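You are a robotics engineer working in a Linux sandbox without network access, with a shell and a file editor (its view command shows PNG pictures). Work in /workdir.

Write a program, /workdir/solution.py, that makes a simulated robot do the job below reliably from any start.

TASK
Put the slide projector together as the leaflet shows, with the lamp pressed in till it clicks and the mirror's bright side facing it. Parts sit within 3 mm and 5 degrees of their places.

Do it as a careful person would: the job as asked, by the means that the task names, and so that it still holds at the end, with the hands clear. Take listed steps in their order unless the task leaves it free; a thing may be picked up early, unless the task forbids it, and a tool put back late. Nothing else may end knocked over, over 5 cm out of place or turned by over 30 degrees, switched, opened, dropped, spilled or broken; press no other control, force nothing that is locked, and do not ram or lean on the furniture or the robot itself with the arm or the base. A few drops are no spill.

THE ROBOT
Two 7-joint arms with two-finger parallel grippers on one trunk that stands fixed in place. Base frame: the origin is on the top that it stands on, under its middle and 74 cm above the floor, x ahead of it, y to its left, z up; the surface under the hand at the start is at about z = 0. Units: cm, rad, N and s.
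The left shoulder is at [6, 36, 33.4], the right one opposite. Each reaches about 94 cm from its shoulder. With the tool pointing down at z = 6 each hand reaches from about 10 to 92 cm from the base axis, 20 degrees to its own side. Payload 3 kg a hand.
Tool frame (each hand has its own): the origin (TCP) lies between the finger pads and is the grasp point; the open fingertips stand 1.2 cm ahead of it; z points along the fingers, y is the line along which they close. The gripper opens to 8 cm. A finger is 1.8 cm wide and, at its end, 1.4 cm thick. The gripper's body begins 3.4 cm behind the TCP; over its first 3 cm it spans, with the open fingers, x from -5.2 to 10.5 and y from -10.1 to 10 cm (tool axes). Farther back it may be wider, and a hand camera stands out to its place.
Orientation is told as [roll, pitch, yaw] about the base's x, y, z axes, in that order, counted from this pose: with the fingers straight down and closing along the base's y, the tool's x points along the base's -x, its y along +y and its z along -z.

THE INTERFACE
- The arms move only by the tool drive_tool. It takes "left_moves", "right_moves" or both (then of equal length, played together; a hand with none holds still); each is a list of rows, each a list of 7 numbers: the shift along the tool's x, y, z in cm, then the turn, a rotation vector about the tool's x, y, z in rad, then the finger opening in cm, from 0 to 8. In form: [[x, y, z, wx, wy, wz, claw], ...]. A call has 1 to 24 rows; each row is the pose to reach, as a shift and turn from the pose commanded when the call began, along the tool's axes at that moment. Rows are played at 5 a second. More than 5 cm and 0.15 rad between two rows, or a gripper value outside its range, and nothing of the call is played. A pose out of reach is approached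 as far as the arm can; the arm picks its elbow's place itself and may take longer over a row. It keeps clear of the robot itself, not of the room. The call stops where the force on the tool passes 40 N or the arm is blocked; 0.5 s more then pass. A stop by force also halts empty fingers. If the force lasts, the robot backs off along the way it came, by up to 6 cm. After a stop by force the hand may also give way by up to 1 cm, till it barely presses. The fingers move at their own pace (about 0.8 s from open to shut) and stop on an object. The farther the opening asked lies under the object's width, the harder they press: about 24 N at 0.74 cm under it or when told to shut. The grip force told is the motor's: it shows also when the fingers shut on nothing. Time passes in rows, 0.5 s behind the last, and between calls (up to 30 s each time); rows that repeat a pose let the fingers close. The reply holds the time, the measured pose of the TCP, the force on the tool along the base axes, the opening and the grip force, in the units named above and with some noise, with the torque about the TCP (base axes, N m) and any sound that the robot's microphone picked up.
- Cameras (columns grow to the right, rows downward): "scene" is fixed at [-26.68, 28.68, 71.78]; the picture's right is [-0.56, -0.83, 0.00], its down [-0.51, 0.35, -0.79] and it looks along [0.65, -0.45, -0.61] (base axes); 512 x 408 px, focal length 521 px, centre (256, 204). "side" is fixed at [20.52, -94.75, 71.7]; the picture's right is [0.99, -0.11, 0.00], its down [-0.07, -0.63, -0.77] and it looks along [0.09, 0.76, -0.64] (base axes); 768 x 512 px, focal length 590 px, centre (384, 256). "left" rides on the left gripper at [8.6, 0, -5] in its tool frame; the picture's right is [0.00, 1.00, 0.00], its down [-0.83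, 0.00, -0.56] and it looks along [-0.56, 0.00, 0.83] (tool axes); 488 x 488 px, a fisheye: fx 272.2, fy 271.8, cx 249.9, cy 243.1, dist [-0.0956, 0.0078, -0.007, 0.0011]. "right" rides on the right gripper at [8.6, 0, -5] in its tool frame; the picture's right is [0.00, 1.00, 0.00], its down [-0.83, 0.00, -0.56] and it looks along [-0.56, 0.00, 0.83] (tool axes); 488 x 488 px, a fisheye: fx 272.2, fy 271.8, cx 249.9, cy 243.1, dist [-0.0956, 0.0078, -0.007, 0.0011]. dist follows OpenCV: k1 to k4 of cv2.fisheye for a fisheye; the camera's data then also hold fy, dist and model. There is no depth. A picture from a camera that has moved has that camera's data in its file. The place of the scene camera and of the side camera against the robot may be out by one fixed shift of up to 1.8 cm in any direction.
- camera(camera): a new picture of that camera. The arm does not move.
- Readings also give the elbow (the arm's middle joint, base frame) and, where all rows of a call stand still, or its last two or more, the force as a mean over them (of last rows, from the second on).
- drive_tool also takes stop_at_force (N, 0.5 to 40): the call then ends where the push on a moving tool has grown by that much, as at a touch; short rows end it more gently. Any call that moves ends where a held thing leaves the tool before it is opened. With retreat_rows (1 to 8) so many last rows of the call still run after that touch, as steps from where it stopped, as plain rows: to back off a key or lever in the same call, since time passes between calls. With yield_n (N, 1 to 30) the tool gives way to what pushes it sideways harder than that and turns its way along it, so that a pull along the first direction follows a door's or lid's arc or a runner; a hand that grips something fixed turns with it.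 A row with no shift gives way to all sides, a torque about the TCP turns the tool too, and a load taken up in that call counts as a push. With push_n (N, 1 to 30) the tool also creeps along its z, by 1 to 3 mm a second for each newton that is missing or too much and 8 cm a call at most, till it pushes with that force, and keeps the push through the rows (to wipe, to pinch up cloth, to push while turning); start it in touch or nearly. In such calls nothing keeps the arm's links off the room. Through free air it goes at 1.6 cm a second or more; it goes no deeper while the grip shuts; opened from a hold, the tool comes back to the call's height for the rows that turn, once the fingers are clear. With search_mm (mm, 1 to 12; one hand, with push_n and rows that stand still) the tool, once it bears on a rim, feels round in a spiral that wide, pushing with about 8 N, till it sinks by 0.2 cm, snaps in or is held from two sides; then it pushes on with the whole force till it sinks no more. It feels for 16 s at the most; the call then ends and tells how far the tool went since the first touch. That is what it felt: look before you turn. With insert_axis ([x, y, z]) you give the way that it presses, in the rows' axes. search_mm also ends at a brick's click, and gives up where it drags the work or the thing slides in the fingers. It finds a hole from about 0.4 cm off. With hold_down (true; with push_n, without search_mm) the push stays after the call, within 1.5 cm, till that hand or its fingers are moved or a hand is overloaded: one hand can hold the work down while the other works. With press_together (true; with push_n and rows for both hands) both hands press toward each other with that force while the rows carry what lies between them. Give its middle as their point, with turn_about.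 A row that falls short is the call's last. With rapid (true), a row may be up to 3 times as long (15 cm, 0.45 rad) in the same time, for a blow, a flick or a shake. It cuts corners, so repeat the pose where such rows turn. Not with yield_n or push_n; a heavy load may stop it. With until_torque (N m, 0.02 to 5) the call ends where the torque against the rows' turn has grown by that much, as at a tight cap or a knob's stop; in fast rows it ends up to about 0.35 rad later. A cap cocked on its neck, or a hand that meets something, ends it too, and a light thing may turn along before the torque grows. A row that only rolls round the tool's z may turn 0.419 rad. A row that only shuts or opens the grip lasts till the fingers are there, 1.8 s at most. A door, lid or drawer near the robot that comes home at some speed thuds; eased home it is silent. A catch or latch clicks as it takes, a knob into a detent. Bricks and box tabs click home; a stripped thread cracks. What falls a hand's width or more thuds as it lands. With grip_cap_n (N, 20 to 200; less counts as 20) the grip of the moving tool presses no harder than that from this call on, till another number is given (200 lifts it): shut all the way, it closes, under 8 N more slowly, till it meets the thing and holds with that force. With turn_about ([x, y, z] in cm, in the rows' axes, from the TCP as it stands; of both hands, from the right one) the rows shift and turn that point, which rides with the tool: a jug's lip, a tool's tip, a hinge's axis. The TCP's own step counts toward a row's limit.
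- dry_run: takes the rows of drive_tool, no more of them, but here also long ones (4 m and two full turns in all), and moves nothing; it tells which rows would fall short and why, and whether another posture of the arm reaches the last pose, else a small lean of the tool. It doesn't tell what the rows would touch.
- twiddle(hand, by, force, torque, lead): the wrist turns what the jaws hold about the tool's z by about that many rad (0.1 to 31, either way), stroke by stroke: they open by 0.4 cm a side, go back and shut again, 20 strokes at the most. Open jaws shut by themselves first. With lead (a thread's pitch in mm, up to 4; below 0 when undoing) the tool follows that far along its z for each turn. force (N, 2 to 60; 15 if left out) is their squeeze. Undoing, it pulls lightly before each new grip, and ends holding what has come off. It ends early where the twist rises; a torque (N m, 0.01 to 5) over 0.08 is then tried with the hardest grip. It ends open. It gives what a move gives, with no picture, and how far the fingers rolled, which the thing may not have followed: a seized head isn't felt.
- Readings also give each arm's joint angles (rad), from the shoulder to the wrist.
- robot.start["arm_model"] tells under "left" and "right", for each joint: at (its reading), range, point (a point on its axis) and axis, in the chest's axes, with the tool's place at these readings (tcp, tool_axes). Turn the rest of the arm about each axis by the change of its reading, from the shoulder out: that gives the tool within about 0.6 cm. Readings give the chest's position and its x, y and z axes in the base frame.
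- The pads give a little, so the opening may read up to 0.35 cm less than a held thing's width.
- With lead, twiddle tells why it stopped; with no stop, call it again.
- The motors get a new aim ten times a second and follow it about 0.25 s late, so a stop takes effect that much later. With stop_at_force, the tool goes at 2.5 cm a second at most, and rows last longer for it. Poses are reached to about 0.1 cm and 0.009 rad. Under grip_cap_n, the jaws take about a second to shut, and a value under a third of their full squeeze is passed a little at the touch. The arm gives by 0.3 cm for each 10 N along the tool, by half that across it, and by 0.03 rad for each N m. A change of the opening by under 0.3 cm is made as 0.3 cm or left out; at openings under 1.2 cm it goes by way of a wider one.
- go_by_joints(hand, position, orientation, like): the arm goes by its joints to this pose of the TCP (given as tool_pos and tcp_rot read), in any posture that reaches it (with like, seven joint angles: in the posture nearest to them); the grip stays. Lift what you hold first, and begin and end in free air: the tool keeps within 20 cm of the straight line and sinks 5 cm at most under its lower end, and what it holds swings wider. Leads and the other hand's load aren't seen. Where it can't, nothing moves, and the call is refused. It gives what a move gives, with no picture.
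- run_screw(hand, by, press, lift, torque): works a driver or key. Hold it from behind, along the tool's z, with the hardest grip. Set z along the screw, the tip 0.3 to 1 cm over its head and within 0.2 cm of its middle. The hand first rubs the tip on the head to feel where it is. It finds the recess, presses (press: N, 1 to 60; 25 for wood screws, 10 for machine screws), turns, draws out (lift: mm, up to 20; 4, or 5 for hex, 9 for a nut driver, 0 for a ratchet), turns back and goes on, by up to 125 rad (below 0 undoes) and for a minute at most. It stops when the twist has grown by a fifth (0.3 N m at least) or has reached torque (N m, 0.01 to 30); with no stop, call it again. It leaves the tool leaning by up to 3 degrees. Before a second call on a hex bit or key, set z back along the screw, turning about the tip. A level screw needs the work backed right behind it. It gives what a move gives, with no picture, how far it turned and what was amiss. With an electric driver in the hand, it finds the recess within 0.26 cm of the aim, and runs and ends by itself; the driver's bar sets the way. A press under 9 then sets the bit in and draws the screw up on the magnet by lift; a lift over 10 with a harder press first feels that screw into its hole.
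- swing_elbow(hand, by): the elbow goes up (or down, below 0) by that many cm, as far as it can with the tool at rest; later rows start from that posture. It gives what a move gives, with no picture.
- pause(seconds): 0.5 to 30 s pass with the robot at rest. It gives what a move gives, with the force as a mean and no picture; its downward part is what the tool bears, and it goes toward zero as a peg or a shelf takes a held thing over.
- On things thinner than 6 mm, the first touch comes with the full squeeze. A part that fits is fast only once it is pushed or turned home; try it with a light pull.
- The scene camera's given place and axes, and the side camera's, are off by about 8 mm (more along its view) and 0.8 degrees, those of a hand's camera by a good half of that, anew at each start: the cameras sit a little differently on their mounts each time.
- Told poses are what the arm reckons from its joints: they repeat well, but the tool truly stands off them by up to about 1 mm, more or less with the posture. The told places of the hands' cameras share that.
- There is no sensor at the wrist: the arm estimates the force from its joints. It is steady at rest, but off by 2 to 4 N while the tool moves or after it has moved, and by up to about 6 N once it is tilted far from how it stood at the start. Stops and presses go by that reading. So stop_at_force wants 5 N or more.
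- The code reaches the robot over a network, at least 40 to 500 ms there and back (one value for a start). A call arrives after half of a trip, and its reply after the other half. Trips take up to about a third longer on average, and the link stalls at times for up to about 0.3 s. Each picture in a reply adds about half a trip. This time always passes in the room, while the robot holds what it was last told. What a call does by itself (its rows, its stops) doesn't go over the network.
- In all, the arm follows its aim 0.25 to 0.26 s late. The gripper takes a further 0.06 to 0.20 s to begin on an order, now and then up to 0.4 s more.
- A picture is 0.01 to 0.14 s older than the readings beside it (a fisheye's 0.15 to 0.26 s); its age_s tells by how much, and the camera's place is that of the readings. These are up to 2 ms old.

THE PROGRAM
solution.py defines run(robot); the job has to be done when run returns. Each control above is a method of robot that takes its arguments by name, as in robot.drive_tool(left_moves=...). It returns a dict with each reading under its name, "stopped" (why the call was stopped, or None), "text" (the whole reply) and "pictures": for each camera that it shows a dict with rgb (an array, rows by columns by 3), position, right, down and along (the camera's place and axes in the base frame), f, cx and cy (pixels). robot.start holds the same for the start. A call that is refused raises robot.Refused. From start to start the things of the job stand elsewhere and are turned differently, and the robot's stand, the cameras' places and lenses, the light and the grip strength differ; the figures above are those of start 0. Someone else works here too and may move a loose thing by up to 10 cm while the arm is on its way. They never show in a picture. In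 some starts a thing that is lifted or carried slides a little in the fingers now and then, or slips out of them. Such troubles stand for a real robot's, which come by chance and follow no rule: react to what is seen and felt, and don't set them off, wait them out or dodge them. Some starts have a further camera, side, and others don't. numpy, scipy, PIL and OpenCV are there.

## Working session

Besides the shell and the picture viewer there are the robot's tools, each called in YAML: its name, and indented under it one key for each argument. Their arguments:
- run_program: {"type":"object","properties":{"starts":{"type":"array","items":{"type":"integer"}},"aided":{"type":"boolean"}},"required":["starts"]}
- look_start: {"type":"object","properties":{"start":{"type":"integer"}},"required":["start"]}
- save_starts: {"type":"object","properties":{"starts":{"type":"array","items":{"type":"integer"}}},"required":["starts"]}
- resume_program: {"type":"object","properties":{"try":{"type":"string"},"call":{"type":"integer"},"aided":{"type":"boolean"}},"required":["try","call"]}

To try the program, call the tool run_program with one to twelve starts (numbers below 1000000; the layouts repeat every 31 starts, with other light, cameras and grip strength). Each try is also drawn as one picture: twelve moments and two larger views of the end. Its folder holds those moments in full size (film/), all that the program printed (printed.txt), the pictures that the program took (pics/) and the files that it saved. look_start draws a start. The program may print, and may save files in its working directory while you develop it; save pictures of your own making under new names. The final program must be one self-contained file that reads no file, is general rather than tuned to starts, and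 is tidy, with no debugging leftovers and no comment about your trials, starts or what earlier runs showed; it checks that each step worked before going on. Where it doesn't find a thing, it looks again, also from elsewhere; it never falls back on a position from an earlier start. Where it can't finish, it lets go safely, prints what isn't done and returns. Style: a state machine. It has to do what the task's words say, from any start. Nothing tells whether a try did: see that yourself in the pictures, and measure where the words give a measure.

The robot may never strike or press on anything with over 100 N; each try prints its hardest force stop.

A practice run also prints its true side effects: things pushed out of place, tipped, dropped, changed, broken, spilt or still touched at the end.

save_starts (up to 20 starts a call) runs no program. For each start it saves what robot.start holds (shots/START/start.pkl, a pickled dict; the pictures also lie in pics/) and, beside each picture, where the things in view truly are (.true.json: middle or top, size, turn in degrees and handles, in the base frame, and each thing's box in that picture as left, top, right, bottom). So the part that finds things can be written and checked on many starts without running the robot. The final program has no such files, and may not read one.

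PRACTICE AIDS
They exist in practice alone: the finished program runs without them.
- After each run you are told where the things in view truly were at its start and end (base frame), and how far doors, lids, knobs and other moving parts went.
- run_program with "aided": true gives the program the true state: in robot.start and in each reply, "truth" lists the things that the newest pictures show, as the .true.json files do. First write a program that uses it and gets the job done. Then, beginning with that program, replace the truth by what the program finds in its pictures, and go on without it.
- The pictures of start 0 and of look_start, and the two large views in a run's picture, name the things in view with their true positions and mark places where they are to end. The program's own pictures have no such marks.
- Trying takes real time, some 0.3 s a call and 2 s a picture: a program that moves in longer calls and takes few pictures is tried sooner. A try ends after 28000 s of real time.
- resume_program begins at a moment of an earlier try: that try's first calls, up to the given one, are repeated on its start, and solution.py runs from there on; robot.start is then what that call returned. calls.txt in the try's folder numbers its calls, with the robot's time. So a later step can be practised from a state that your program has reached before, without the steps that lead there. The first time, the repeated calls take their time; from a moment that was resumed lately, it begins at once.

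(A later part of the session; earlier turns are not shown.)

View /workdir/runs/043_start172/film.png

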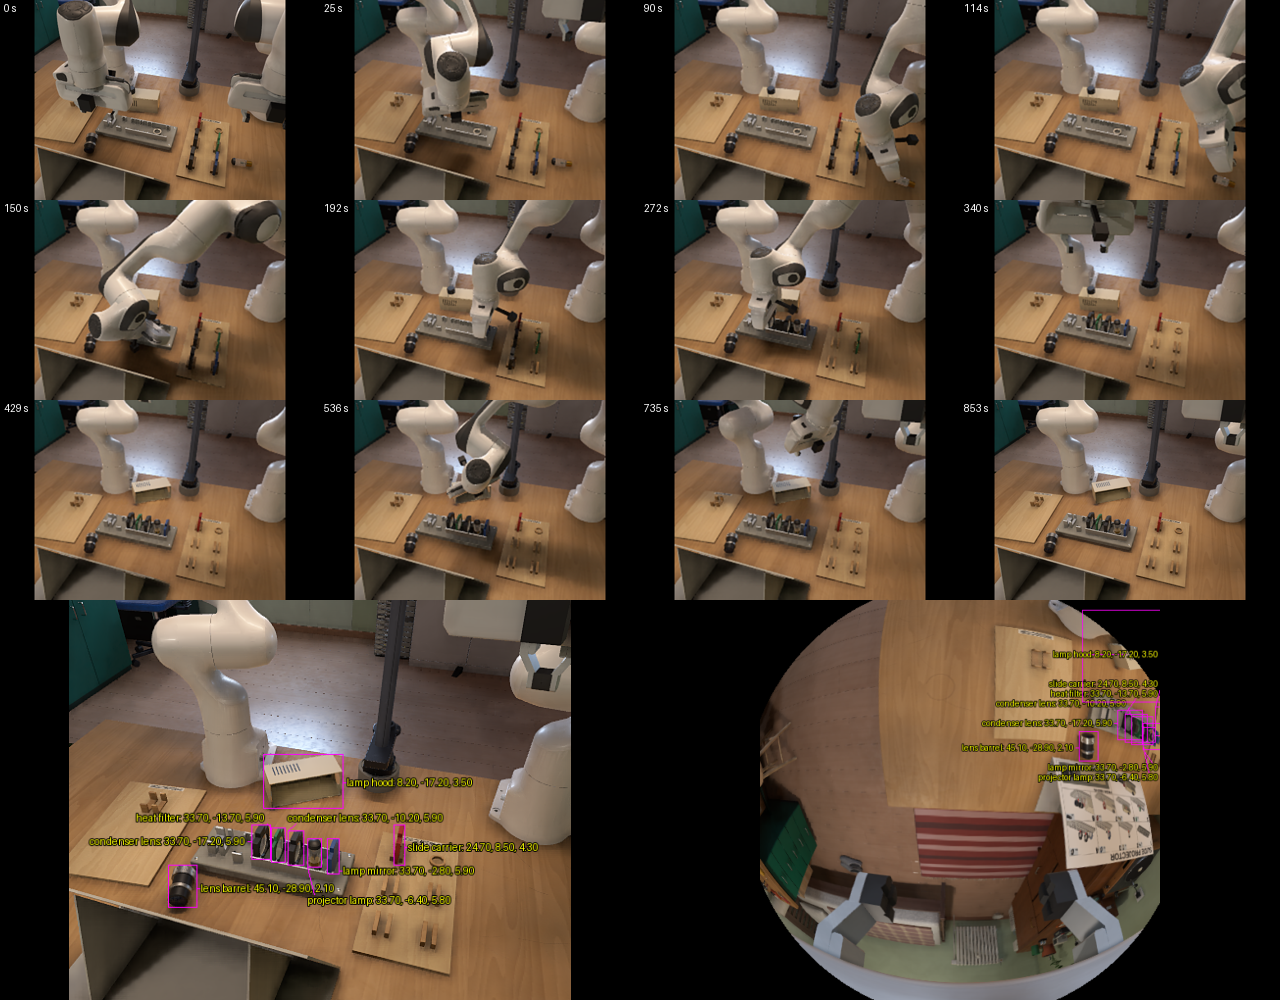

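```bash
cd /workdir; cat src/25_things.py src/35_plan.py
```

```text
# --------------------------------------------------------------------------
# The kit: what its parts look like, how they rest and where they can be held
# --------------------------------------------------------------------------

ALONG_X = turn(EY, math.pi / 2)
HALF_TURN = turn(EZ, math.pi)
CHIMNEY = shift(-3.7)
SPINS = tuple(turn(EZ, k * math.tau / 24) for k in range(24))

# A rough grasp is only good for shifting a part out of a tight corner.
Grasp = collections.namedtuple('Grasp', 'pose width cost rough', defaults=[False])


@dataclasses.dataclass(eq=False)
class Kind:
    name: str
    shape: Shape
    solid: tuple                # boxes to keep clear of
    colour: str                 # the colour that gives it away ...
    span: float                 # ... within this distance of its origin
    girth: float                # the size of its finest feature
    rests: tuple = (np.eye(4),)  # how it can be laid on the table, the usual way first
    level: float = 0.0          # the likely height of what it stands on
    play: tuple = (0.05, 0.003, 0.003)  # how far height and tilt may differ from that
    axis: int = 0               # its axis that points the way it is turned
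    twins: tuple = (np.eye(4),)  # turns that leave it the same
    grasps: tuple = ()
    falls: tuple = ()           # how else it may come to lie
    spins: tuple = SPINS        # how it may be turned on the table
    reaches: tuple = REACHES    # how far its edges may be from where its colours put them
    bulk: tuple = ()            # of a round part: its width, its length and how far the fingers may pass its axis

    @property
    def round(self):
        return self.axis == 2


@dataclasses.dataclass(eq=False)
class Thing:
    kind: Kind
    pose: np.ndarray
    fitted: bool = False

    @property
    def solid(self):
        return moved(self.pose, self.kind.solid)


def holds(point, approach, closing, *more):
    """The two grasps, half a turn apart, that come in along approach and close along closing."""
    return [Grasp(frame(point, approach, s * np.cross(closing, approach)), *more) for s in (1, -1)]


def leaning(angle):
    return np.array([math.sin(angle), 0, -math.cos(angle)])


def across(height, angle, depth):
    """The point and approach of a grasp whose fingertips reach so deep beyond a round body's axis."""
    back = max(0, 1.2 * math.sin(angle) + 0.9 * abs(math.cos(angle)) - depth)
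    return (-back, 0, height), leaning(angle)


def both_faces(grasps):
    return grasps + [grasp._replace(pose=HALF_TURN @ grasp.pose) for grasp in grasps]


def rough_holds(width, length, depth, count, random):
    """Random grasps of a round body that lies on its side: skewed across it, or from end to end."""
    draw = lambda *spans: (random.triangular(-1, 0, 1, (count, len(spans))) * spans).T
    height, lean, skew, roll, short = draw(0.48 * length, 1.2, 0.95, 0.6, 0.8)
    back = np.maximum(0, 1.2 * np.cos(lean) + 0.9 * np.abs(np.sin(lean)) - depth + np.abs(short))
    sideways = (EY, motions(z=height, rz=roll, rx=skew, x=-back, ry=lean),
                (width + 1.8 * np.abs(np.sin(skew))) / np.cos(skew),
                0.1 * height ** 2 + 4 * skew ** 2 + 2 * np.abs(short))
    aside, lean, skew, roll, short = draw(0.7, 1.2, 0.2, 0.25, 0.8)
    endways = (EZ, motions(rz=lean, rx=skew, ry=roll, x=depth - 1.2 - np.abs(short), y=aside), np.full(count, length),
               0.8 + 2 * np.abs(aside) + 5 * np.abs(skew) + 2 * np.abs(short))
    return [Grasp(T @ grasp.pose, round(4 * span) / 4, cost, True) for closing, *family in (sideways, endways)
            for grasp in holds((0, 0, 0), EX, closing, 0, 0) for T, span, cost in zip(*family) if span < 7]


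def plate(name, colour, thickness, twins=(np.eye(4), HALF_TURN)):
    t = thickness / 2
    shape = Shape(block(colour, -t, t, -2.8, 2.8, -3, 2.8), block(colour, -t, t, -1.2, 1.2, 2.7, 4),
                  drum(None, -t - 0.03, t + 0.03, 2.25, at=ALONG_X))
    grasps = []
    for angle in (0, 0.3, -0.3, 0.6, -0.6):
        for height, cost in ((1.25, 0), (2, 1.2), (2.8, 2.2)):
            grasps += holds((0, 0, height), leaning(angle), EY, 5.6, cost + 2 * abs(angle))
    for angle, (height, cost) in itertools.product((0, 0.15, -0.15, 0.3, -0.3, 0.6, -0.6), ((4, 3), (4.3, 3.8))):
        grasps += holds((0, 0, height), leaning(angle)[[1, 0, 2]], EX, thickness, cost + 2 * abs(angle))
    for height, angle in itertools.product((0, 1.5, 2.5), (0.8, 1.0, 1.3, 1.57, 1.9)):
        grasps += both_faces(holds(*across(height, angle, t - 0.18), EY, 5.6, 4 + 0.2 * height))
    for angle in np.linspace(0.37, 2.77, 9):
        for height in (-1.8, 0, 1.8):
            grasps += both_faces(holds(*across(height, angle, t - 0.18), EY, 5.6, 6, True))
        point, approach = (v[[0, 2, 1]] for v in np.array(across(0, angle, t - 0.18)))
        grasps += both_faces(holds(point + 0.5 * EZ, approach, EZ, 7.0, 7, True))
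    for edge, angle in itertools.product((EY, -EY, -EZ), (0, 0.5, -0.5)):
        grasps += holds(2.8 * edge, apply(turn(EX, angle), -edge), EX, thickness, 8, True)
    lying, on_edge = ([rest @ side for side in (np.eye(4), HALF_TURN)[:3 - len(twins)]]
                      for rest in (shift(z=t) @ ALONG_X, shift(z=2.8) @ turn(EX, math.pi / 2)))
    return Kind(name, shape, boxes((-t, t, -2.8, 2.8, -3, 2.8), (-t, t, -1.2, 1.2, 2.8, 4)), colour, 3.5, 3.2,
                (shift(z=3), *lying), 0.8, (0.3, 0.04, 0.04), twins=twins, grasps=grasps, falls=on_edge)


def lamp():
    shape = Shape(drum('brass', -3.32, -1.52, 0.95), drum('grey', -1.52, -0.9, 0.95, 1.29),
                  drum('grey', -0.9, 2.3, 1.29), drum('black', 2.3, 2.95, 1.25, 1.11),
                  drum('black', 2.95, 3.33, 1.11, 0.45), step=0.25)
    grasps = [grasp for height, angle in itertools.product((1.2, 0.4, 1.8), np.radians((0, 25, 40, 45, 55, 63, 68)))
              for grasp in holds(*across(height, angle, 1.05), EY, 2.5, 0.3 * abs(height - 1.2))]
    return Kind('lamp', shape, boxes((-1.3, 1.3, -1.3, 1.3, -1.3, 3.35), (-0.9, 0.9, -0.9, 0.9, -3.35, -1.3)),
                'brass', 3.5, 2.6, [shift(z=1.3) @ ALONG_X], 0.4, (0.5, 0.12, 0.12), 2, SPINS, grasps,
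                falls=[shift(z=3.33)], bulk=(2.5, 6.7, 1.05))


def barrel():
    shape = Shape(drum('black', -3.3, 1.65, 1.8), drum('grey', -1.5, -0.76, 2.05), drum('grey', 1.65, 3.38, 2.15),
                  drum('lens', 3.38, 3.41, 1.78), drum('lens', -3.33, -3.3, 1.45), step=0.25)
    grasps = [grasp for depth, cost in ((1.7, 0), (1.2, 0.4), (0.7, 3)) for angle in np.radians(range(45, 136, 15))
              for grasp in holds(*across(2.6, angle, depth), EY, 4.3, cost)]
    return Kind('lens barrel', shape, boxes((-2.1, 2.1, -2.1, 2.1, -3.4, 3.4)), 'lens', 2.0, 3.6,
                [shift(z=2.15) @ ALONG_X], 0.4, (0.5, 0.12, 0.12), 2, SPINS, grasps,
                falls=[shift(z=3.38), shift(z=3.38) @ turn(EY, math.pi)], bulk=(4.2, 6.8, 1.2))


def hood():
    shape = Shape(block('cream', -8.54, 8.54, -3.48, 3.48, -3.9, 3.75), drum('black', 3.75, 6, 1.7, at=CHIMNEY),
                  drum(None, 8.5, 8.57, 1.9, at=shift(z=-0.9) @ ALONG_X), block(None, -6.9, -0.7, -3.5, 3.5, -1, 2.3))
    grasps = [grasp for x, angle in itertools.product((0, 2), (0, 0.3, -0.3, 0.55, -0.55))
              for grasp in holds((x, 0, 2.95), leaning(angle), EY, 7.0, 0.3 * x + 2 * abs(angle))]
    slants = (0, 5.3, 0), (0.35, 5.4, 0), (0.65, 5.45, 0), (0.9, 5.5, 0), (1.2, 5.1, 0.45), (1.5, 5, 0.45)
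    for spin, (angle, height, back) in itertools.product(SPINS[::2], slants):
        chimney = holds(height * EZ - back * leaning(angle), leaning(angle), EY, 3.4, 2.5 + angle + 4 * back, True)
        grasps += [grasp._replace(pose=CHIMNEY @ spin @ grasp.pose) for grasp in chimney[:2 if angle else 1]]
    rests = shift(z=3.9), *(shift(z=3.5) @ turn(EX, side * math.pi / 2) for side in (1, -1))
    return Kind('hood', shape, boxes((-8.55, 8.55, -3.5, 3.5, -3.9, 3.8), (-5.4, -2, -1.7, 1.7, 3.8, 6.2)), 'black',
                5.0, 5.0, rests, 0.5, (0.6, 0.12, 0.12), grasps=grasps)


def bed():
    fittings = [(x0, x1, s * 2.3, s * 3.2, 2.3, 5) for x0, x1 in ((-13.1, 3.3), (5.1, 7.3)) for s in (-1, 1)]
    fittings += [(9.25, 13, -2.35, 2.35, 2.3, 3.6), (9.25, 13, -2.35, -1.8, 2.3, 5.7), (9.25, 13, 1.8, 2.35, 2.3, 5.7)]
    shape = Shape(block('grey', -15.5, 15.5, -5.5, 5.5, 0, 2.1), block('grey', -15.5, 15.5, -5.5, 5.5, 2.1, 2.4, 0.3),
                  drum('grey', 2.3, 3.3, 1.6, at=shift(-8.6)),
                  *(block('grey', -13.04, 3.24, y - 0.15, y + 0.15, 2.3, 4.7) for y in (-3.02, 3.02)),
                  *(block(None, *span[:2], *sorted(span[2:4]), *span[4:]) for span in fittings[2:]),
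                  step=0.5, halo_below=2.5)
    solid = boxes((-15.5, 15.5, -5.5, 5.5, 0, 2.4), (-10.2, -7, -1.6, 1.6, 2.4, 3.4), *fittings)
    return Kind('bed', shape, solid, 'grey', 2.0, 8.0)


def board(name, half_width, holder, racks=()):
    cheeks = [block(None, x + side - 0.25, x + side + 0.25, y - 2.25, y + 2.25, 0.7, 2.2)
              for x, y in racks for side in (-0.85, 0.85)]
    shape = Shape(block('board', -half_width, half_width, -15, 15, 0, 0.8),
                  block('grey', -4.5, 4.5, -14.85, -13.65, 0.7, 0.83), *cheeks, step=0.7)
    solid = boxes((-half_width, half_width, -15, 15, 0, 0.8), holder,
                  *((x - 1.4, x + 1.4, y - 2.25, y + 2.25, 0, 2.2) for x, y in racks))
    return Kind(name, shape, solid, 'board', 6.0, 8.0, axis=1)


def leaflet():
    """It leans back, and stands to be read from the robot's side of the table."""
    colour, corners = block('grey', 0, 0.1, -21, 21, 0, 29.7)
    solid = moved(turn(EY, 0.47), boxes((0, 14, -21.3, 21.3, -0.3, 30)))
    return Kind('leaflet', Shape((colour, apply(turn(EY, 0.47), corners)), step=1.0), solid, 'grey', 4.0, 12.0,
                spins=SPINS[-2:] + SPINS[:3], reaches=WIDE_REACHES)


LEAFLET, BED, LAMP, HOOD, BARREL = leaflet(), bed(), lamp(), hood(), barrel()
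MIRROR = plate('mirror', 'blue', 0.8, twins=(np.eye(4),))
CONDENSER = plate('condenser', 'black', 1.2)
FILTER = plate('heat filter', 'green', 0.6)
CARRIER = plate('slide carrier', 'red', 0.9)
HOOD_BOARD = board('hood board', 10, (-2.6, 1.5, -9.6, -4.6, 0, 3.4))
GLASS_BOARD = board('glass board', 8, (-5.5, -2.5, -10.5, -7.5, 0, 1.8),
                    racks=((4, -9), (4, 0), (4, 9), (-4, 0), (-4, 9)))

# The heights of the table, the boards and the bed, and of the rails on which a dropped part may come to lie.
LEVELS, RAIL_LEVEL = (0, 0.8, 2.4), 4.7

# The leaflet's steps: each part and its place in the bed's frame, whose x is the light's way.
STEPS = [(LAMP, shift(-8.6, 0, 5.78)),
         (MIRROR, shift(-12.2, 0, 5.4)),
         (CONDENSER, shift(-4.8, 0, 5.4)),
         (CONDENSER, shift(2.2, 0, 5.4)),
         (FILTER, shift(-1.3, 0, 5.4)),
         (HOOD, shift(-4.9, 0, 6.3)),
         (CARRIER, shift(6.2, 0, 5.4)),
         (BARREL, shift(11.83, 0, 5.4) @ ALONG_X)]


def squared(kind, T):
    """The same pose of a round part, with its x axis pointing down as far as it can."""
    return frame(T[:3, 3], T[:3, 2], -EZ if abs(T[2, 2]) < 0.9 else EX) if kind.round else T


def levelled(kind, T):
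    """The nearest pose in which a thing rests squarely on the table, on a board or on the bed."""
    T = squared(kind, T)
    rest = max([*kind.rests, *kind.falls], key=lambda rest: rest[2, :3] @ T[2, :3])
    upright = Rotation.align_vectors([EZ], [T[:3, :3] @ rest[2, :3]])[0].as_matrix()
    height = min(np.add(LEVELS, rest[2, 3]), key=lambda z: abs(z - T[2, 3]))
    return pose((*T[:2, 3], height), upright @ T[:3, :3])


def misfit(kind, A, B):
    """Distance and angle between two poses of a part, its symmetry aside."""
    if kind.round:
        return gap(A, B)[0], math.acos(np.clip(A[:3, 2] @ B[:3, 2], -1, 1))
    return min((gap(A @ twin, B) for twin in kind.twins), key=lambda pair: pair[1])


# --------------------------------------------------------------------------
# Choosing an arm, a grasp and the ways in and out
# --------------------------------------------------------------------------

Move = collections.namedtuple('Move', 'arm grasp take put target final', defaults=[True])


class Way(collections.namedtuple('Way', 'posture poses opening hand')):
    """A posture above a part, the tool's poses from there down to it, the jaws' opening and the room they take."""

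    @property
    def empty_handed(self):
        """The poses for the hand without the part."""
        return [self.poses[0], drawn_off(self.poses[-1]), self.poses[-1]]

    def moved_to(self, T):
        return self._replace(poses=[pose(P[:3, 3] - self.poses[-1][:3, 3]) @ T for P in self.poses])


class Planner:
    """Plans how to bring one part from a pose to one of some targets."""

    def __init__(self, arms, kind, obstacles, failures):
        self.arms, self.kind, self.obstacles, self.failures = arms, kind, obstacles, failures
        self.around = joined([obstacles, STAND, TABLE, FENCE])
        self.grasps = self.usable(kind.grasps)
        self.puts = {}

    def usable(self, grasps):
        """The grasps in which the hand's body is clear of the part and its camera shows it; end on costs more."""
        tools = np.array([grasp.pose for grasp in grasps])
        eyes = (tools @ HAND_CAMERA)[:, :3, 3]
        body = tuple(part[6:] for part in OPEN_HAND)
        clear = in_batches(lambda batch: box_gaps(batch, body, self.kind.solid, 1), tools, 1000) > 0.2
        clear &= point_gaps(eyes, self.kind.solid) > 4
        end_on = np.maximum(0.8 - np.arccos(np.abs(unit(eyes)[:, 2])), 0) * self.kind.round
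        return [grasp._replace(cost=grasp.cost + (4 if grasp.rough else 12) * blind)
                for grasp, fits, blind in zip(grasps, clear, end_on) if fits and (grasp.rough or blind < 0.38)]

    def crowding(self, tools, hand):
        """The cost of how near the hand comes to things at each pose; inf where it can't be."""
        cost = np.full(len(tools), np.inf)
        index = np.flatnonzero(tools[:, 2, 2] < -0.25)
        fingers = box_gaps(tools[index], tuple(part[:6] for part in hand), self.around, 0.6)
        index, fingers = index[fingers > 0.15], fingers[fingers > 0.15]
        body = box_gaps(tools[index], tuple(part[6:] for part in hand), self.around, 1.5)
        posts = (POSTS - tools[index, None, :3, 3]) @ tools[index, :3, :3]
        clear = (body > 0.3) & (point_gaps(posts, hand).min(1, initial=np.inf) > POST_RADIUS)
        cost[index] = np.where(clear, 2 * np.maximum(0.35 - fingers, 0) + 1.2 * (1.5 - body) ** 2, np.inf)
        return cost

    def mistrust(self, arm, tools):
        """The cost of tool poses that are like those at which this arm has failed."""
        cost = np.zeros(len(tools))
        for failed_arm, T, weight in self.failures:
            unlike = np.linalg.norm((tools - T)[:, :3] * (1.5, 1.5, 1.5, 0.3), axis=(1, 2))
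            cost += weight * (failed_arm is arm) * np.maximum(1 - unlike, 0)
        return cost

    def still_clear(self, way):
        """Whether the hand keeps off everything along a way, with the part or without."""
        tools = [between(A, B, s) for poses in (way.poses, way.empty_handed)
                 for A, B in zip(poses, poses[1:]) for s in (0.25, 0.5, 0.75, 1)]
        return box_gaps(np.array(tools), way.hand, self.around, 1).min() > 0.03

    def way(self, arm, at, grasp, opening, slants):
        """(cost, way) for the tool to come down to the part at a pose from a clear posture above, or None."""
        T, load = at @ grasp.pose, moved(inv(grasp.pose), self.kind.solid)
        posture = arm.posture_for(T, self.obstacles)
        if posture is None:
            return None
        hand = hand_solid(grasp.width, opening)
        rise = max(6, SAFE_HEIGHT - apply(at, self.kind.shape.corners)[:, 2].min())
        for slant in slants:
            poses = [shift(z=2) @ T, pose(2 * EZ + (rise - 2) * unit((1 - slant) * EZ - slant * T[:3, 2])) @ T]
            path = arm.chain.follow(posture[1], poses)
            if path is None or arm.chain.slack(path).min() < 0.05 or arm.room(path, self.obstacles).min() < 0.7:
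                continue
            gaps = box_gaps(np.array([*arm.chain.tool(path), drawn_off(T)]), hand, self.around)
            if gaps.min() > 0.2 and arm.room(path[-1], self.obstacles, joined([hand, load])).min() > 0.7:
                return posture[0] + arm.strain(path[-1]) + 0.3 * slant, Way(path[-1], [*poses[::-1], T], opening, hand)
        return None

    def put(self, arm, grasp, targets):
        """(cost, (way, target)) for the best of the targets, each given with a cost, or None."""
        key = arm.side, id(grasp), id(targets)
        if targets and key not in self.puts:
            costs, poses = (np.array(column) for column in zip(*targets))
            tools, options = poses @ grasp.pose, []
            for spare in (1.0, 0.5):
                opening = min(8, grasp.width + spare)
                total = costs + self.crowding(tools, hand_solid(grasp.width, opening))
                total += 1 - spare + 2 * tools[:, 2, 1] ** 2 + 0.6 * (1 + tools[:, 2, 2])
                options += [(cost, (target, opening)) for cost, target in zip(total, poses)]

            def weigh(option):
                target, opening = option
                way = self.way(arm, target, grasp, opening, (0,))
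                return way and (way[0], (way[1], target))

            best = cheapest(options, weigh, lambda option: arm.ease(option[0] @ grasp.pose), 3)
            self.puts[key] = best, grasp, targets  # keeping both keeps their ids unique
        return self.puts[key][0] if targets else None

    def move(self, T, targets, rough=(), patience=20):
        """(cost, move) from the part's pose T, by a proper grasp or one of the rough ones; or None."""
        spins = self.kind.twins if self.kind.round else [np.eye(4)]
        takes = [(grasp, T @ spin) for grasp in self.grasps if not grasp.rough for spin in spins]
        takes += [(grasp, T) for grasp in rough]
        options = []
        for width, spare in itertools.product({grasp.width for grasp, _ in takes}, (1.8, 0.9)):
            group = [take for take in takes if take[0].width == width]
            tools = np.array([at @ grasp.pose for grasp, at in group])
            opening = min(8, width + spare)
            costs = in_batches(functools.partial(self.crowding, hand=hand_solid(width, opening)), tools, 400)
            costs += [grasp.cost for grasp, _ in group]
            costs += 1.8 - spare + 4 * tools[:, 2, 1] ** 2 + 0.6 * (1 + tools[:, 2, 2])
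            options += [(cost, (arm, grasp, at, opening)) for arm in self.arms
                        for cost, (grasp, at) in zip(costs + self.mistrust(arm, tools), group)]

        def weigh(option):
            arm, grasp, at, opening = option
            take = self.way(arm, at, grasp, opening, (0, 0.5, 1))
            put = take and self.put(arm, grasp, targets)
            return put and (take[0] + put[0], Move(arm, grasp, take[1], *put[1]))

        return cheapest(options, weigh, lambda option: option[0].ease(option[2] @ option[1].pose), patience)

    def rests(self, spots):
        """Poses in which the part can be laid down on the spots."""
        poses = np.array([flat(*spot, yaw) @ rest for spot in spots for yaw in np.arange(8) * math.tau / 8
                          for rest in self.kind.rests])
        return poses[box_gaps(poses, self.kind.solid, self.obstacles) > 2]

    def stops(self, targets, spots):
        """The rests from which one move reaches a target, each with the cost of that move."""
        onward = [(self.move(rest, targets, patience=3), rest) for rest in self.rests(spots)]
        return [(move[0], rest) for move, rest in onward if move]

    def rough(self, count):
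        """Grasps that are only good for shifting the part; a round part has them at random."""
        drawn = self.usable(rough_holds(*self.kind.bulk, count, self.arms[0].random)) if self.kind.round else []
        return [grasp for grasp in self.grasps if grasp.rough] + drawn

    def relay(self, T, targets, spots):
        """(cost, move) that lays the part down on a spot one or two moves from a target, or None."""
        for _ in range(2):
            targets = self.stops(targets, spots)
            nearer = [(cost + 0.015 * gap(T, rest)[0], rest) for cost, rest in targets]
            for count in (600, 12000) if nearer else ():
                best = self.move(T, nearer, self.rough(count))
                if best:
                    return best[0], best[1]._replace(final=False)
        return None
```

```bash
cd /workdir; cat src/40_job.py
```

```text
# --------------------------------------------------------------------------
# The job: a state machine. Each state is a method that returns the next one.
# --------------------------------------------------------------------------

# Until the leaflet is found, the arms keep out of where it may stand.
ANY_LEAFLET = boxes((36, 80, -60, 20, 0, 28))
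OVERVIEWS = {'left': ((33, 18, 0), (33, -6, 0)), 'right': ((33, -56, 0), (33, -30, 0))}
SURVEY_HEIGHTS = (44, 47, 50, 53)
# The bed has many parallel edges, so it is fitted from several first guesses.
BED_NUDGES = ((0, 0), (0.8, 0), (-0.8, 0), (0, 0.8), (0, -0.8))
TOUCH_FORCE = 8
PRESS_FORCE = 34
# A step is given up after so many states, a trouble counting for several.
STATES_PER_STEP, TROUBLE_WEIGHT = 320, 8
VAIN_SEARCHES = 6
LOOKS_PER_GRIP = 10
# The barrel's groove leaves little play, so each further attempt aims a little otherwise along the bed.
GROOVE_AIMS = (0, 0.12, -0.12, 0.24, -0.24)


class Job:

    def __init__(self, robot):
        self.robot = robot
        self.arms = Arm(robot, 'left'), Arm(robot, 'right')
        self.arms[0].other, self.arms[1].other = self.arms[::-1]
        self.scene, self.views, self.bed = Scene(), [], None
        self.fitted = [None] * len(STEPS)
        self.part, self.move, self.seat = None, None, None
        self.looks, self.clicked, self.vain_searches = 0, False, 0
        self.failures, self.bed_sought = [], set()
        self.groove_aims, self.survey_heights = itertools.cycle(GROOVE_AIMS), itertools.cycle(SURVEY_HEIGHTS)

    def run(self):
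        state, spent = self.survey, collections.Counter()
        while state and spent[self.step] < STATES_PER_STEP and self.vain_searches < VAIN_SEARCHES:
            spent[self.step] += TROUBLE_WEIGHT if state == self.recover else 1
            try:
                state = state()
            except (Trouble, self.robot.Refused) as trouble:
                print(f'{self.kind.name if self.bed else "survey"}: {trouble}')
                state = self.recover
        if state:
            self.give_up()

    @property
    def step(self):
        """The first step of the leaflet that isn't done, else the last."""
        return next((k for k, part in enumerate(self.fitted) if not part), len(STEPS) - 1)

    @property
    def kind(self):
        return STEPS[self.step][0]

    # Helpers

    def travel(self, arm, posture, obstacles=None):
        """Park the other arm, then go to a posture."""
        if obstacles is None:
            obstacles = self.scene.obstacles(arm.held, arm.other.held)
        if np.abs(arm.other.joints - PARKED[arm.other.side]).max() > 0.1:
            arm.other.travel(PARKED[arm.other.side], obstacles)
        arm.travel(posture, obstacles)

    def look(self, arm):
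        """A view from where the arm is; the last ten are kept."""
        self.views = [*self.views[-9:], arm.look()]
        return self.views[-1]

    def look_at(self, point, distance, arms=None, dislike=lambda camera: 0, obstacles=None):
        """A view of a point by the arm that gets there most easily."""
        if obstacles is None:
            obstacles = self.scene.obstacles(*(arm.held for arm in self.arms))
        options = [(arm.viewpoint(np.array(point, float), distance, joined([obstacles, ANY_PART]), dislike), arm)
                   for arm in arms or self.arms]
        options = [(*found, arm) for found, arm in options if found]
        if not options:
            raise Trouble('there is no place to look from')
        _, posture, arm = min(options, key=lambda option: option[0])
        self.travel(arm, posture, obstacles)
        return self.look(arm)

    def afresh(self, camera):
        """Dislike of the places that the last views were taken from."""
        return sum(0.4 * max(0, 12 - gap(camera, view.pose)[0]) for view in self.views[-3:])

    def confirm(self, found, views):
        """Whether a find holds from a further side; else it is struck out."""
        try:
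            closer = self.look_at(found.pose[:3, 3], 18, dislike=self.afresh)
        finally:
            self.scene.things.remove(found)
        holds_up = self.scene.follow(found, [*views, closer])
        self.scene.things += [found] * holds_up
        return holds_up

    def planner(self, part, *left_out):
        return Planner(self.arms, part.kind, self.scene.obstacles(part, *left_out), self.failures)

    def places(self, part):
        """The part's poses in the projector, each with a cost."""
        goal = next(goal for (kind, goal), done in zip(STEPS, self.fitted) if kind is part.kind and not done)
        return [(0, self.bed.pose @ goal @ twin) for twin in part.kind.twins]

    def spots(self, *left_out):
        return self.scene.clear_spots(self.scene.obstacles(*left_out), self.bed.pose)

    def plan(self, part, *left_out):
        """The best move for a part, to its place or else to a better spot; None if there is none."""
        planner, places = self.planner(part, *left_out), self.places(part)
        options = [planner.move(part.pose, places)]
        if not options[0] or options[0][0] > 8:
            relay = planner.relay(part.pose, places, self.spots(part))
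            options.append(relay and (relay[0] + 3, relay[1]))
        return min(filter(None, options), key=lambda option: option[0], default=(0, None))[1]

    def sits_right(self, part, goal, views):
        """Whether the views show a part in its place; None where they don't show the part clearly."""
        others, slack = self.scene.others(part), 2.5 if part.kind is LAMP else 1
        matcher = Matcher(part.kind.shape, views, others)
        there = matcher.settle(goal, slack * np.array([0.06, 0.06, 0.04, 0.01, 0.01, 0.01]))
        near = matcher.best_near([goal, shift(z=1.5) @ goal], [0.4, 0.4, 0.6, 0.08, 0.08, 0.05])
        T, merit = there if there[1] > 0.92 * near[1] else near
        if merit < 0.8 * LEAST_MERIT:
            return None
        distance, angle = misfit(part.kind, T, goal)
        right = distance < 0.3 * slack and angle < 0.065 * slack
        if part.kind is BARREL and near[0][2, 2] < -0.03:  # its collar rides on the edge of the groove
            T, right = near[0], False
        if part.kind is MIRROR and sum(bright_side(T, view, others) for view in views) < -0.2:
            T, right = T @ HALF_TURN, False
        part.pose = goal if right else squared(part.kind, T)
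        return right

    def check_place(self, step, part, view):
        """Raise a trouble unless a part is seen in its place; a doubt is settled with views from other sides."""
        place, views = STEPS[step][1], [view]
        while not (right := self.sits_right(part, self.bed.pose @ place, views)) and len(views) < 3:
            views.append(self.look_at(apply(self.bed.pose, place[:3, 3]), 18, dislike=self.afresh))
            self.scene.follow_bed(views)
        if not right:
            part.fitted, self.fitted[step], self.part = False, None, part
            if right is None:
                self.scene.things.remove(part)
            raise Trouble('it does not sit in its place')

    # States: finding things

    def survey(self):
        """Look over the table with both hands, and find the leaflet and the bed in front of it."""
        for arm in self.arms:
            arm.drive(shift(z=max(0, 37 - arm.tool[2, 3])) @ arm.aim, step=4.5)
        self.scene, self.views, height = Scene(), [], next(self.survey_heights)
        for arm in self.arms:
            for point in OVERVIEWS[arm.side]:
                toward = lambda camera: 3 * np.linalg.norm(unit(camera[:3, 3] - point) - (0.3, 0, 0.95))
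                self.look_at(point, height, [arm], toward, ANY_LEAFLET)
        leaflet = self.scene.find(LEAFLET, self.views)
        in_front = leaflet and (WORK_AREA[0], leaflet.pose[0, 3], *WORK_AREA[2:])
        if not (leaflet and self.scene.find(BED, self.views, in_front, least=0.85 * LEAST_MERIT)):
            self.vain_searches += 1
            raise Trouble('the leaflet or the bed is not in sight')
        return self.calibrate

    def calibrate(self):
        """Look at the bed from several sides: that tells how it stands and how each camera sits."""
        (leaflet, bed), overviews = self.scene.things, list(self.views)
        near = {arm: [] for arm in self.arms[::-1]}
        for arm, views in near.items():
            alike = lambda camera: sum(4 * max(0, 1.4 - gap(camera, view.pose)[1]) ** 2 for view in views)
            while len(views) < 3:
                views.append(self.look_at(bed.pose[:3, 3] + 3 * EZ, 22, [arm], alike))

        def fit(arm, T):
            """The quality, the bed's pose and the camera's mount, as one arm's views have them."""
            spread, views = [1, 1, 0.01, 0.001, 0.001, 0.1], [view for view in self.views if view.arm is arm]
            T, _ = refine(BED.shape, T, near[arm], [leaflet], spread, reaches=(14, 10, 6, 4), calibrate=True)
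            T, quality = refine(BED.shape, T, views, [leaflet], spread, reaches=(4, 2.5, 1.5, 1.5), calibrate=True)
            mount, arm.mount = arm.mount, arm.told_mount
            return quality, T, mount

        best = lambda fits: max(fits, key=lambda fit: fit[0])
        fits_around = lambda T: [best(fit(arm, T @ shift(*nudge)) for nudge in BED_NUDGES) for arm in self.arms]
        rough = max(map(fits_around, (bed.pose, bed.pose @ HALF_TURN)), key=lambda fits: sum(fit[0] for fit in fits))
        qualities, poses, mounts = zip(*fits_around(best(rough)[1]))
        if min(qualities) < 0.3 or gap(*poses)[0] > 0.35:
            raise Trouble('the bed does not fit the pictures')
        for arm, mount in zip(self.arms, mounts):
            arm.mount = mount
        bed.pose = between(*poses, 0.5)
        leaflet.pose, _ = refine(LEAFLET.shape, leaflet.pose, overviews, [bed], [1, 1, 0.1, 0.005, 0.005, 0.05],
                                 reaches=WIDE_REACHES)
        self.bed, self.views = bed, overviews
        return self.take_stock

    def take_stock(self):
        """Find the parts and their boards in the overviews."""
        find = lambda kind, area=WORK_AREA: self.scene.find(kind, self.views, area)
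        find(HOOD)
        plates = [plate.pose[:3, 3] for plate in map(find, (MIRROR, FILTER, CARRIER)) if plate]
        if plates:
            for kind, radius in ((CONDENSER, 15), (CONDENSER, 15), (GLASS_BOARD, 9)):
                find(kind, around(np.mean(plates, axis=0), radius))
        for kind in (HOOD_BOARD, BARREL, LAMP):
            find(kind)
        return self.choose

    def seek(self):
        """Look for the missing part, first where it was last, then all over; a find must hold from a second side."""
        lost = self.part and self.part.kind is self.kind and not self.part.fitted
        points = [self.part.pose[:3, 3] * (1, 1, 0)] * 2 if lost else []
        points += [self.bed.pose[:3, 3] + (x, y, 0) for y in (25, 0, -25, 45, -45) for x in (10, -8)]
        views, place = [], self.bed.pose @ STEPS[self.step][1]
        for point in points:
            with contextlib.suppress(Trouble):
                views = [*views[-1:], self.look_at(point, 28, dislike=self.afresh)]
                self.scene.update(views[-1])
                found = self.scene.find(self.kind, views, around(point, 24), True, 0.85 * LEAST_MERIT, [place])
                if found and self.confirm(found, views):
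                    return self.choose
        self.vain_searches += 1
        raise Trouble('it is nowhere to be seen')

    # States: planning

    def choose(self):
        """Take up the next step of the leaflet, and plan the move for its part."""
        if all(self.fitted):
            return self.review
        parts = self.scene.loose(self.kind)
        if len(parts) < sum(kind is self.kind and not done for (kind, _), done in zip(STEPS, self.fitted)):
            return self.seek
        for self.part in parts:
            self.move = self.plan(self.part)
            if self.move:
                return self.approach
        return self.make_room

    def make_room(self):
        """No grasp reaches the part: set a neighbour aside, or else find out anew how it lies."""
        neighbours = [thing for thing in self.scene.loose() if 0 < gap(thing.pose, self.part.pose)[0] < 18]
        for neighbour in sorted(neighbours, key=lambda thing: gap(thing.pose, self.part.pose)[0]):
            if self.plan(self.part, neighbour):
                relay = self.planner(neighbour).relay(neighbour.pose, self.places(neighbour), self.spots())
                if relay:
                    self.part, self.move = neighbour, relay[1]
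                    return self.approach
        self.scene.things.remove(self.part)
        raise Trouble('no grasp reaches it')

    def replan(self):
        """The part has shifted in the fingers: plan its way down for the grip as it is now."""
        arm, planner, places = self.move.arm, self.planner(self.part), self.places(self.part)
        grasp = Grasp(inv(arm.grip), arm.width, 0, self.move.grasp.rough)
        put = self.move.final and planner.put(arm, grasp, places)
        final = bool(put)
        spots = self.spots(self.part)
        spun = lambda targets: [(cost, T @ twin) for cost, T in targets for twin in self.part.kind.twins]
        put = (put or planner.put(arm, grasp, spun(planner.stops(places, spots)))
               or planner.put(arm, grasp, spun((0, rest) for rest in planner.rests(spots))))
        if not put:
            return self.set_down
        self.move = Move(arm, grasp, None, *put[1], final)
        return self.carry

    # States: moving a part

    def approach(self):
        """Go above the part and look whether the plan still holds."""
        arm, take, before = self.move.arm, self.move.take, self.part.pose
        self.travel(arm, take.posture)
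        arm.set_jaws(take.opening)
        self.scene.update(self.look(arm), self.part)
        if self.part not in self.scene.things:
            raise Trouble('it is no longer where it was')
        distance, angle = gap(before, self.part.pose)
        take = take.moved_to(self.part.pose @ inv(before) @ take.poses[-1])
        if distance > 1.5 or angle > 0.3 or not self.planner(self.part).still_clear(take):
            raise Trouble('it lies otherwise than planned for')
        if not arm.can_drive(take.poses):
            self.failures.append((arm, take.poses[-1], 10))
            raise Trouble('the arm does not reach that grasp')
        self.move = self.move._replace(take=take)
        return self.grasp

    def grasp(self):
        """Go down, shut the jaws, check the width and lift."""
        arm, grasp, (hover, above, contact) = self.move.arm, self.move.grasp, self.move.take.poses
        self.failures.append((arm, contact, 2))
        arm.drive(hover)
        down = all(arm.drive(T, step=step, stop_at_force=TOUCH_FORCE)
                   for T, step in ((drawn_off(contact), 0.5), (contact, 0.25)))
        if not down and gap(arm.tool, contact)[0] > 0.5:
            arm.drive(hover, step=1)
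            raise Trouble('the hand met something on its way down')
        arm.set_jaws(0)
        least = min(grasp.width, 0.6 * self.part.kind.girth) if grasp.rough else grasp.width
        if not least - 0.4 < arm.width < grasp.width + 0.6:
            arm.let_go(self.move.take.opening)
            arm.drive(hover)
            self.scene.things.remove(self.part)
            raise Trouble('the jaws missed it')
        lag = (inv(arm.tool) @ contact)[:3, 3] * (1, 0, 1)
        arm.held, arm.grip, self.looks = self.part, pose(lag) @ inv(grasp.pose), 0
        if not (arm.drive(above, step=1) and arm.drive(hover, step=2)):
            arm.check_held()
            raise Trouble('the lift was stopped')
        return self.check_grip

    def check_grip(self):
        """See how the part sits in the fingers, and go on with the plan if it still holds."""
        arm, put = self.move.arm, self.move.put
        view = self.look(arm)
        arm.check_held()
        self.looks += 1
        if self.looks > LOOKS_PER_GRIP or not self.scene.follow_held(view, self.move.grasp.rough, self.looks > 2):
            return self.set_down
        contact = self.move.target @ inv(arm.grip)
        distance, angle = gap(contact, put.poses[-1])
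        if distance > 1 or angle > 0.2 or not self.planner(self.part).still_clear(put.moved_to(contact)):
            return self.replan
        if np.abs(arm.joints - put.posture).max() > 0.25:
            return self.carry
        self.seat = self.move.target
        return self.line_up if self.move.final else self.lower

    def line_up(self):
        """By the view from right above, see that the bed is still there and correct the aim across it."""
        view, bed, others = self.views[-1], self.bed.pose, self.scene.others(self.bed)
        sideways = [0.003, 0.15, 0.003, 0.0003, 0.0003, 0.001]
        T, quality = refine(BED.shape, bed, [view], others, sideways, bed, (4, 3, 2, 1.5))
        if quality > 0.3:
            self.seat = T @ inv(bed) @ self.seat
        lost = quality < 0.16 and len(view.outline(BED.shape, bed, others)[0]) > 30
        if lost and self.step not in self.bed_sought:
            return self.find_bed
        if self.part.kind is BARREL:
            self.seat = self.seat @ shift(z=next(self.groove_aims))
        return self.lower

    def find_bed(self):
        """The bed may have been shifted: look at it with the free hand, then plan the held part's way anew."""
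        arm = self.move.arm
        self.bed_sought.add(self.step)
        arm.rise()
        views = [self.look_at(self.bed.pose[:3, 3], distance, [arm.other], self.afresh) for distance in (36, 27, 27)]
        self.scene.follow_bed(views, anywhere=True)
        return self.replan

    def carry(self):
        self.travel(self.move.arm, self.move.put.posture)
        return self.check_grip

    def seated(self):
        """Whether the held part has come down as far as it should."""
        return -0.35 < self.part.pose[2, 3] - self.seat[2, 3] < (0.55 if self.part.kind is LAMP else 0.3)

    def lower(self):
        """Lower the part till it rests."""
        arm = self.move.arm
        contact = self.seat @ inv(arm.grip)
        arm.drive(shift(z=arm.tool[2, 3] - contact[2, 3]) @ contact, step=0.5)
        for height, step in ((4, 0.45), (2.9, 0.25), (-0.6, 0.2)):
            if not arm.drive(shift(z=height) @ contact, step=step, stop_at_force=TOUCH_FORCE):
                break
            arm.aim = arm.tool  # the next stretch then makes up for what the arm lags behind
        self.clicked = self.part.kind is LAMP and 'snap' in arm.heard
        arm.check_held()
        sure = self.seated() and self.part.kind is not BARREL
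        return self.release if sure or not self.move.final else self.feel

    def feel(self):
        """The part may have slid in the fingers, or sit on a rim beside its seat: look, then feel for the seat.

        The barrel would only tip under the push, so it is lifted and aimed anew instead.
        """
        arm = self.move.arm
        self.scene.follow_held(self.look(arm), rough=False, known=True)
        aside = np.linalg.norm((self.part.pose - self.seat)[:2, 3])
        if aside > 0.45 or misfit(self.part.kind, self.part.pose, self.seat)[1] > 0.1:
            raise Trouble('it has shifted in the fingers')
        if not self.seated() and self.part.kind is not BARREL:
            arm.feel_down()
            self.clicked = self.part.kind is LAMP and 'snap' in arm.heard
        arm.check_held()
        if self.seated():
            return self.release
        if self.looks > 3 and self.step not in self.bed_sought:
            return self.find_bed
        raise Trouble('it does not go in')

    def release(self):
        """Let go and draw the hand back."""
        arm, put = self.move.arm, self.move.put
        hover = shift(z=put.poses[0][2, 3] - arm.tool[2, 3]) @ arm.aim
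        arm.let_go(put.opening)
        arm.drive(hover, step=1.5)
        self.part.pose = squared(self.part.kind, self.move.target)
        return self.inspect if self.move.final else self.choose

    def set_down(self):
        """The grip is of no use: lower the part onto the bare table, however it hangs, and let go."""
        arm = self.move.arm
        obstacles = self.scene.obstacles(self.part)
        tools = [pose((*spot[:2], SAFE_HEIGHT + 8)) @ spin @ pose(rotation=arm.tool[:3, :3])
                 for spot in self.spots(self.part) for spin in SPINS[::3]]
        postures = [arm.posture_for(T, obstacles, arm.joints, arm.solid()) for T in tools]
        if any(postures):
            self.travel(arm, min(filter(None, postures), key=lambda option: option[0])[1])
        arm.lay_down()
        self.scene.things.remove(self.part)
        raise Trouble('it hung badly and was laid down')

    # States: checking

    def inspect(self):
        """See that the part has stayed in its place."""
        self.check_place(self.step, self.part, self.look(self.move.arm))
        return self.press if self.kind is LAMP and not self.clicked else self.advance

    def press(self):
        """Press the lamp with the shut fingertips, harder and harder, till it clicks."""
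        planner, tip = self.planner(self.part), Grasp(frame((0, 0, 4.53), -EZ, EX), 0, 0)
        options = [(*put, arm) for arm in self.arms for put in [planner.put(arm, tip, self.places(self.part))] if put]
        if not options:
            raise Trouble('no hand gets at it to press')
        _, (way, _), arm = min(options, key=lambda option: option[0])
        hover, above, contact = way.poses
        self.travel(arm, way.posture)
        arm.set_jaws(0, force=200)
        arm.drive(above, step=1.5)
        unloaded, offset, free = arm.force[2], 0.8 * EZ, True
        while free and not self.clicked and offset[2] > -3 and arm.force[2] - unloaded < PRESS_FORCE:
            offset = offset + np.r_[np.clip((contact - arm.tool)[:2, 3], -0.1, 0.1), -0.2]
            free = arm.drive(pose(offset) @ contact, step=0.5, rest=2, give=4)
            self.clicked = 'snap' in arm.heard
        home = arm.tool[2, 3] - contact[2, 3] < 0.1
        arm.drive(above, step=1)
        arm.drive(hover)
        if not (self.clicked or home):
            raise Trouble('it did not click')
        return self.advance

    def advance(self):
        print(f'{self.kind.name}: fitted')
        self.part.fitted, self.fitted[self.step] = True, self.part
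        return self.choose

    def review(self):
        """A last look at the parts that are in sight."""
        view = self.look_at(apply(self.bed.pose, (5, 0, 7)), 22)
        for step, part in enumerate(self.fitted):
            if part.kind in (HOOD, CARRIER, BARREL):
                self.check_place(step, part, view)
        return self.finish

    # States: troubles and the end

    def recover(self):
        """After a trouble: lift the hands, then go on with a part that is still held or plan afresh."""
        if not self.bed:
            return self.survey
        for arm in self.arms:
            if arm.held:
                arm.set_jaws(0)
                if arm.width < 0.2:
                    self.scene.things.remove(arm.held)
                    arm.held = None
            arm.rise()
        return self.check_grip if any(arm.held for arm in self.arms) else self.choose

    def finish(self):
        self.park()
        print('The projector is assembled.')

    def give_up(self):
        """Lay down what is held, draw back and tell what is left."""
        with contextlib.suppress(Trouble):
            if any(arm.held for arm in self.arms):
                self.set_down()
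        for arm in self.arms:
            if arm.held:
                arm.lay_down()
        self.park()
        print('Not done:', ', '.join(kind.name for (kind, _), part in zip(STEPS, self.fitted) if not part))

    def park(self):
        for arm in self.arms:
            arm.rise()
        with contextlib.suppress(Trouble):
            self.travel(self.arms[0], PARKED['left'], None if self.bed else ANY_LEAFLET)


def run(robot):
    Job(robot).run()
```

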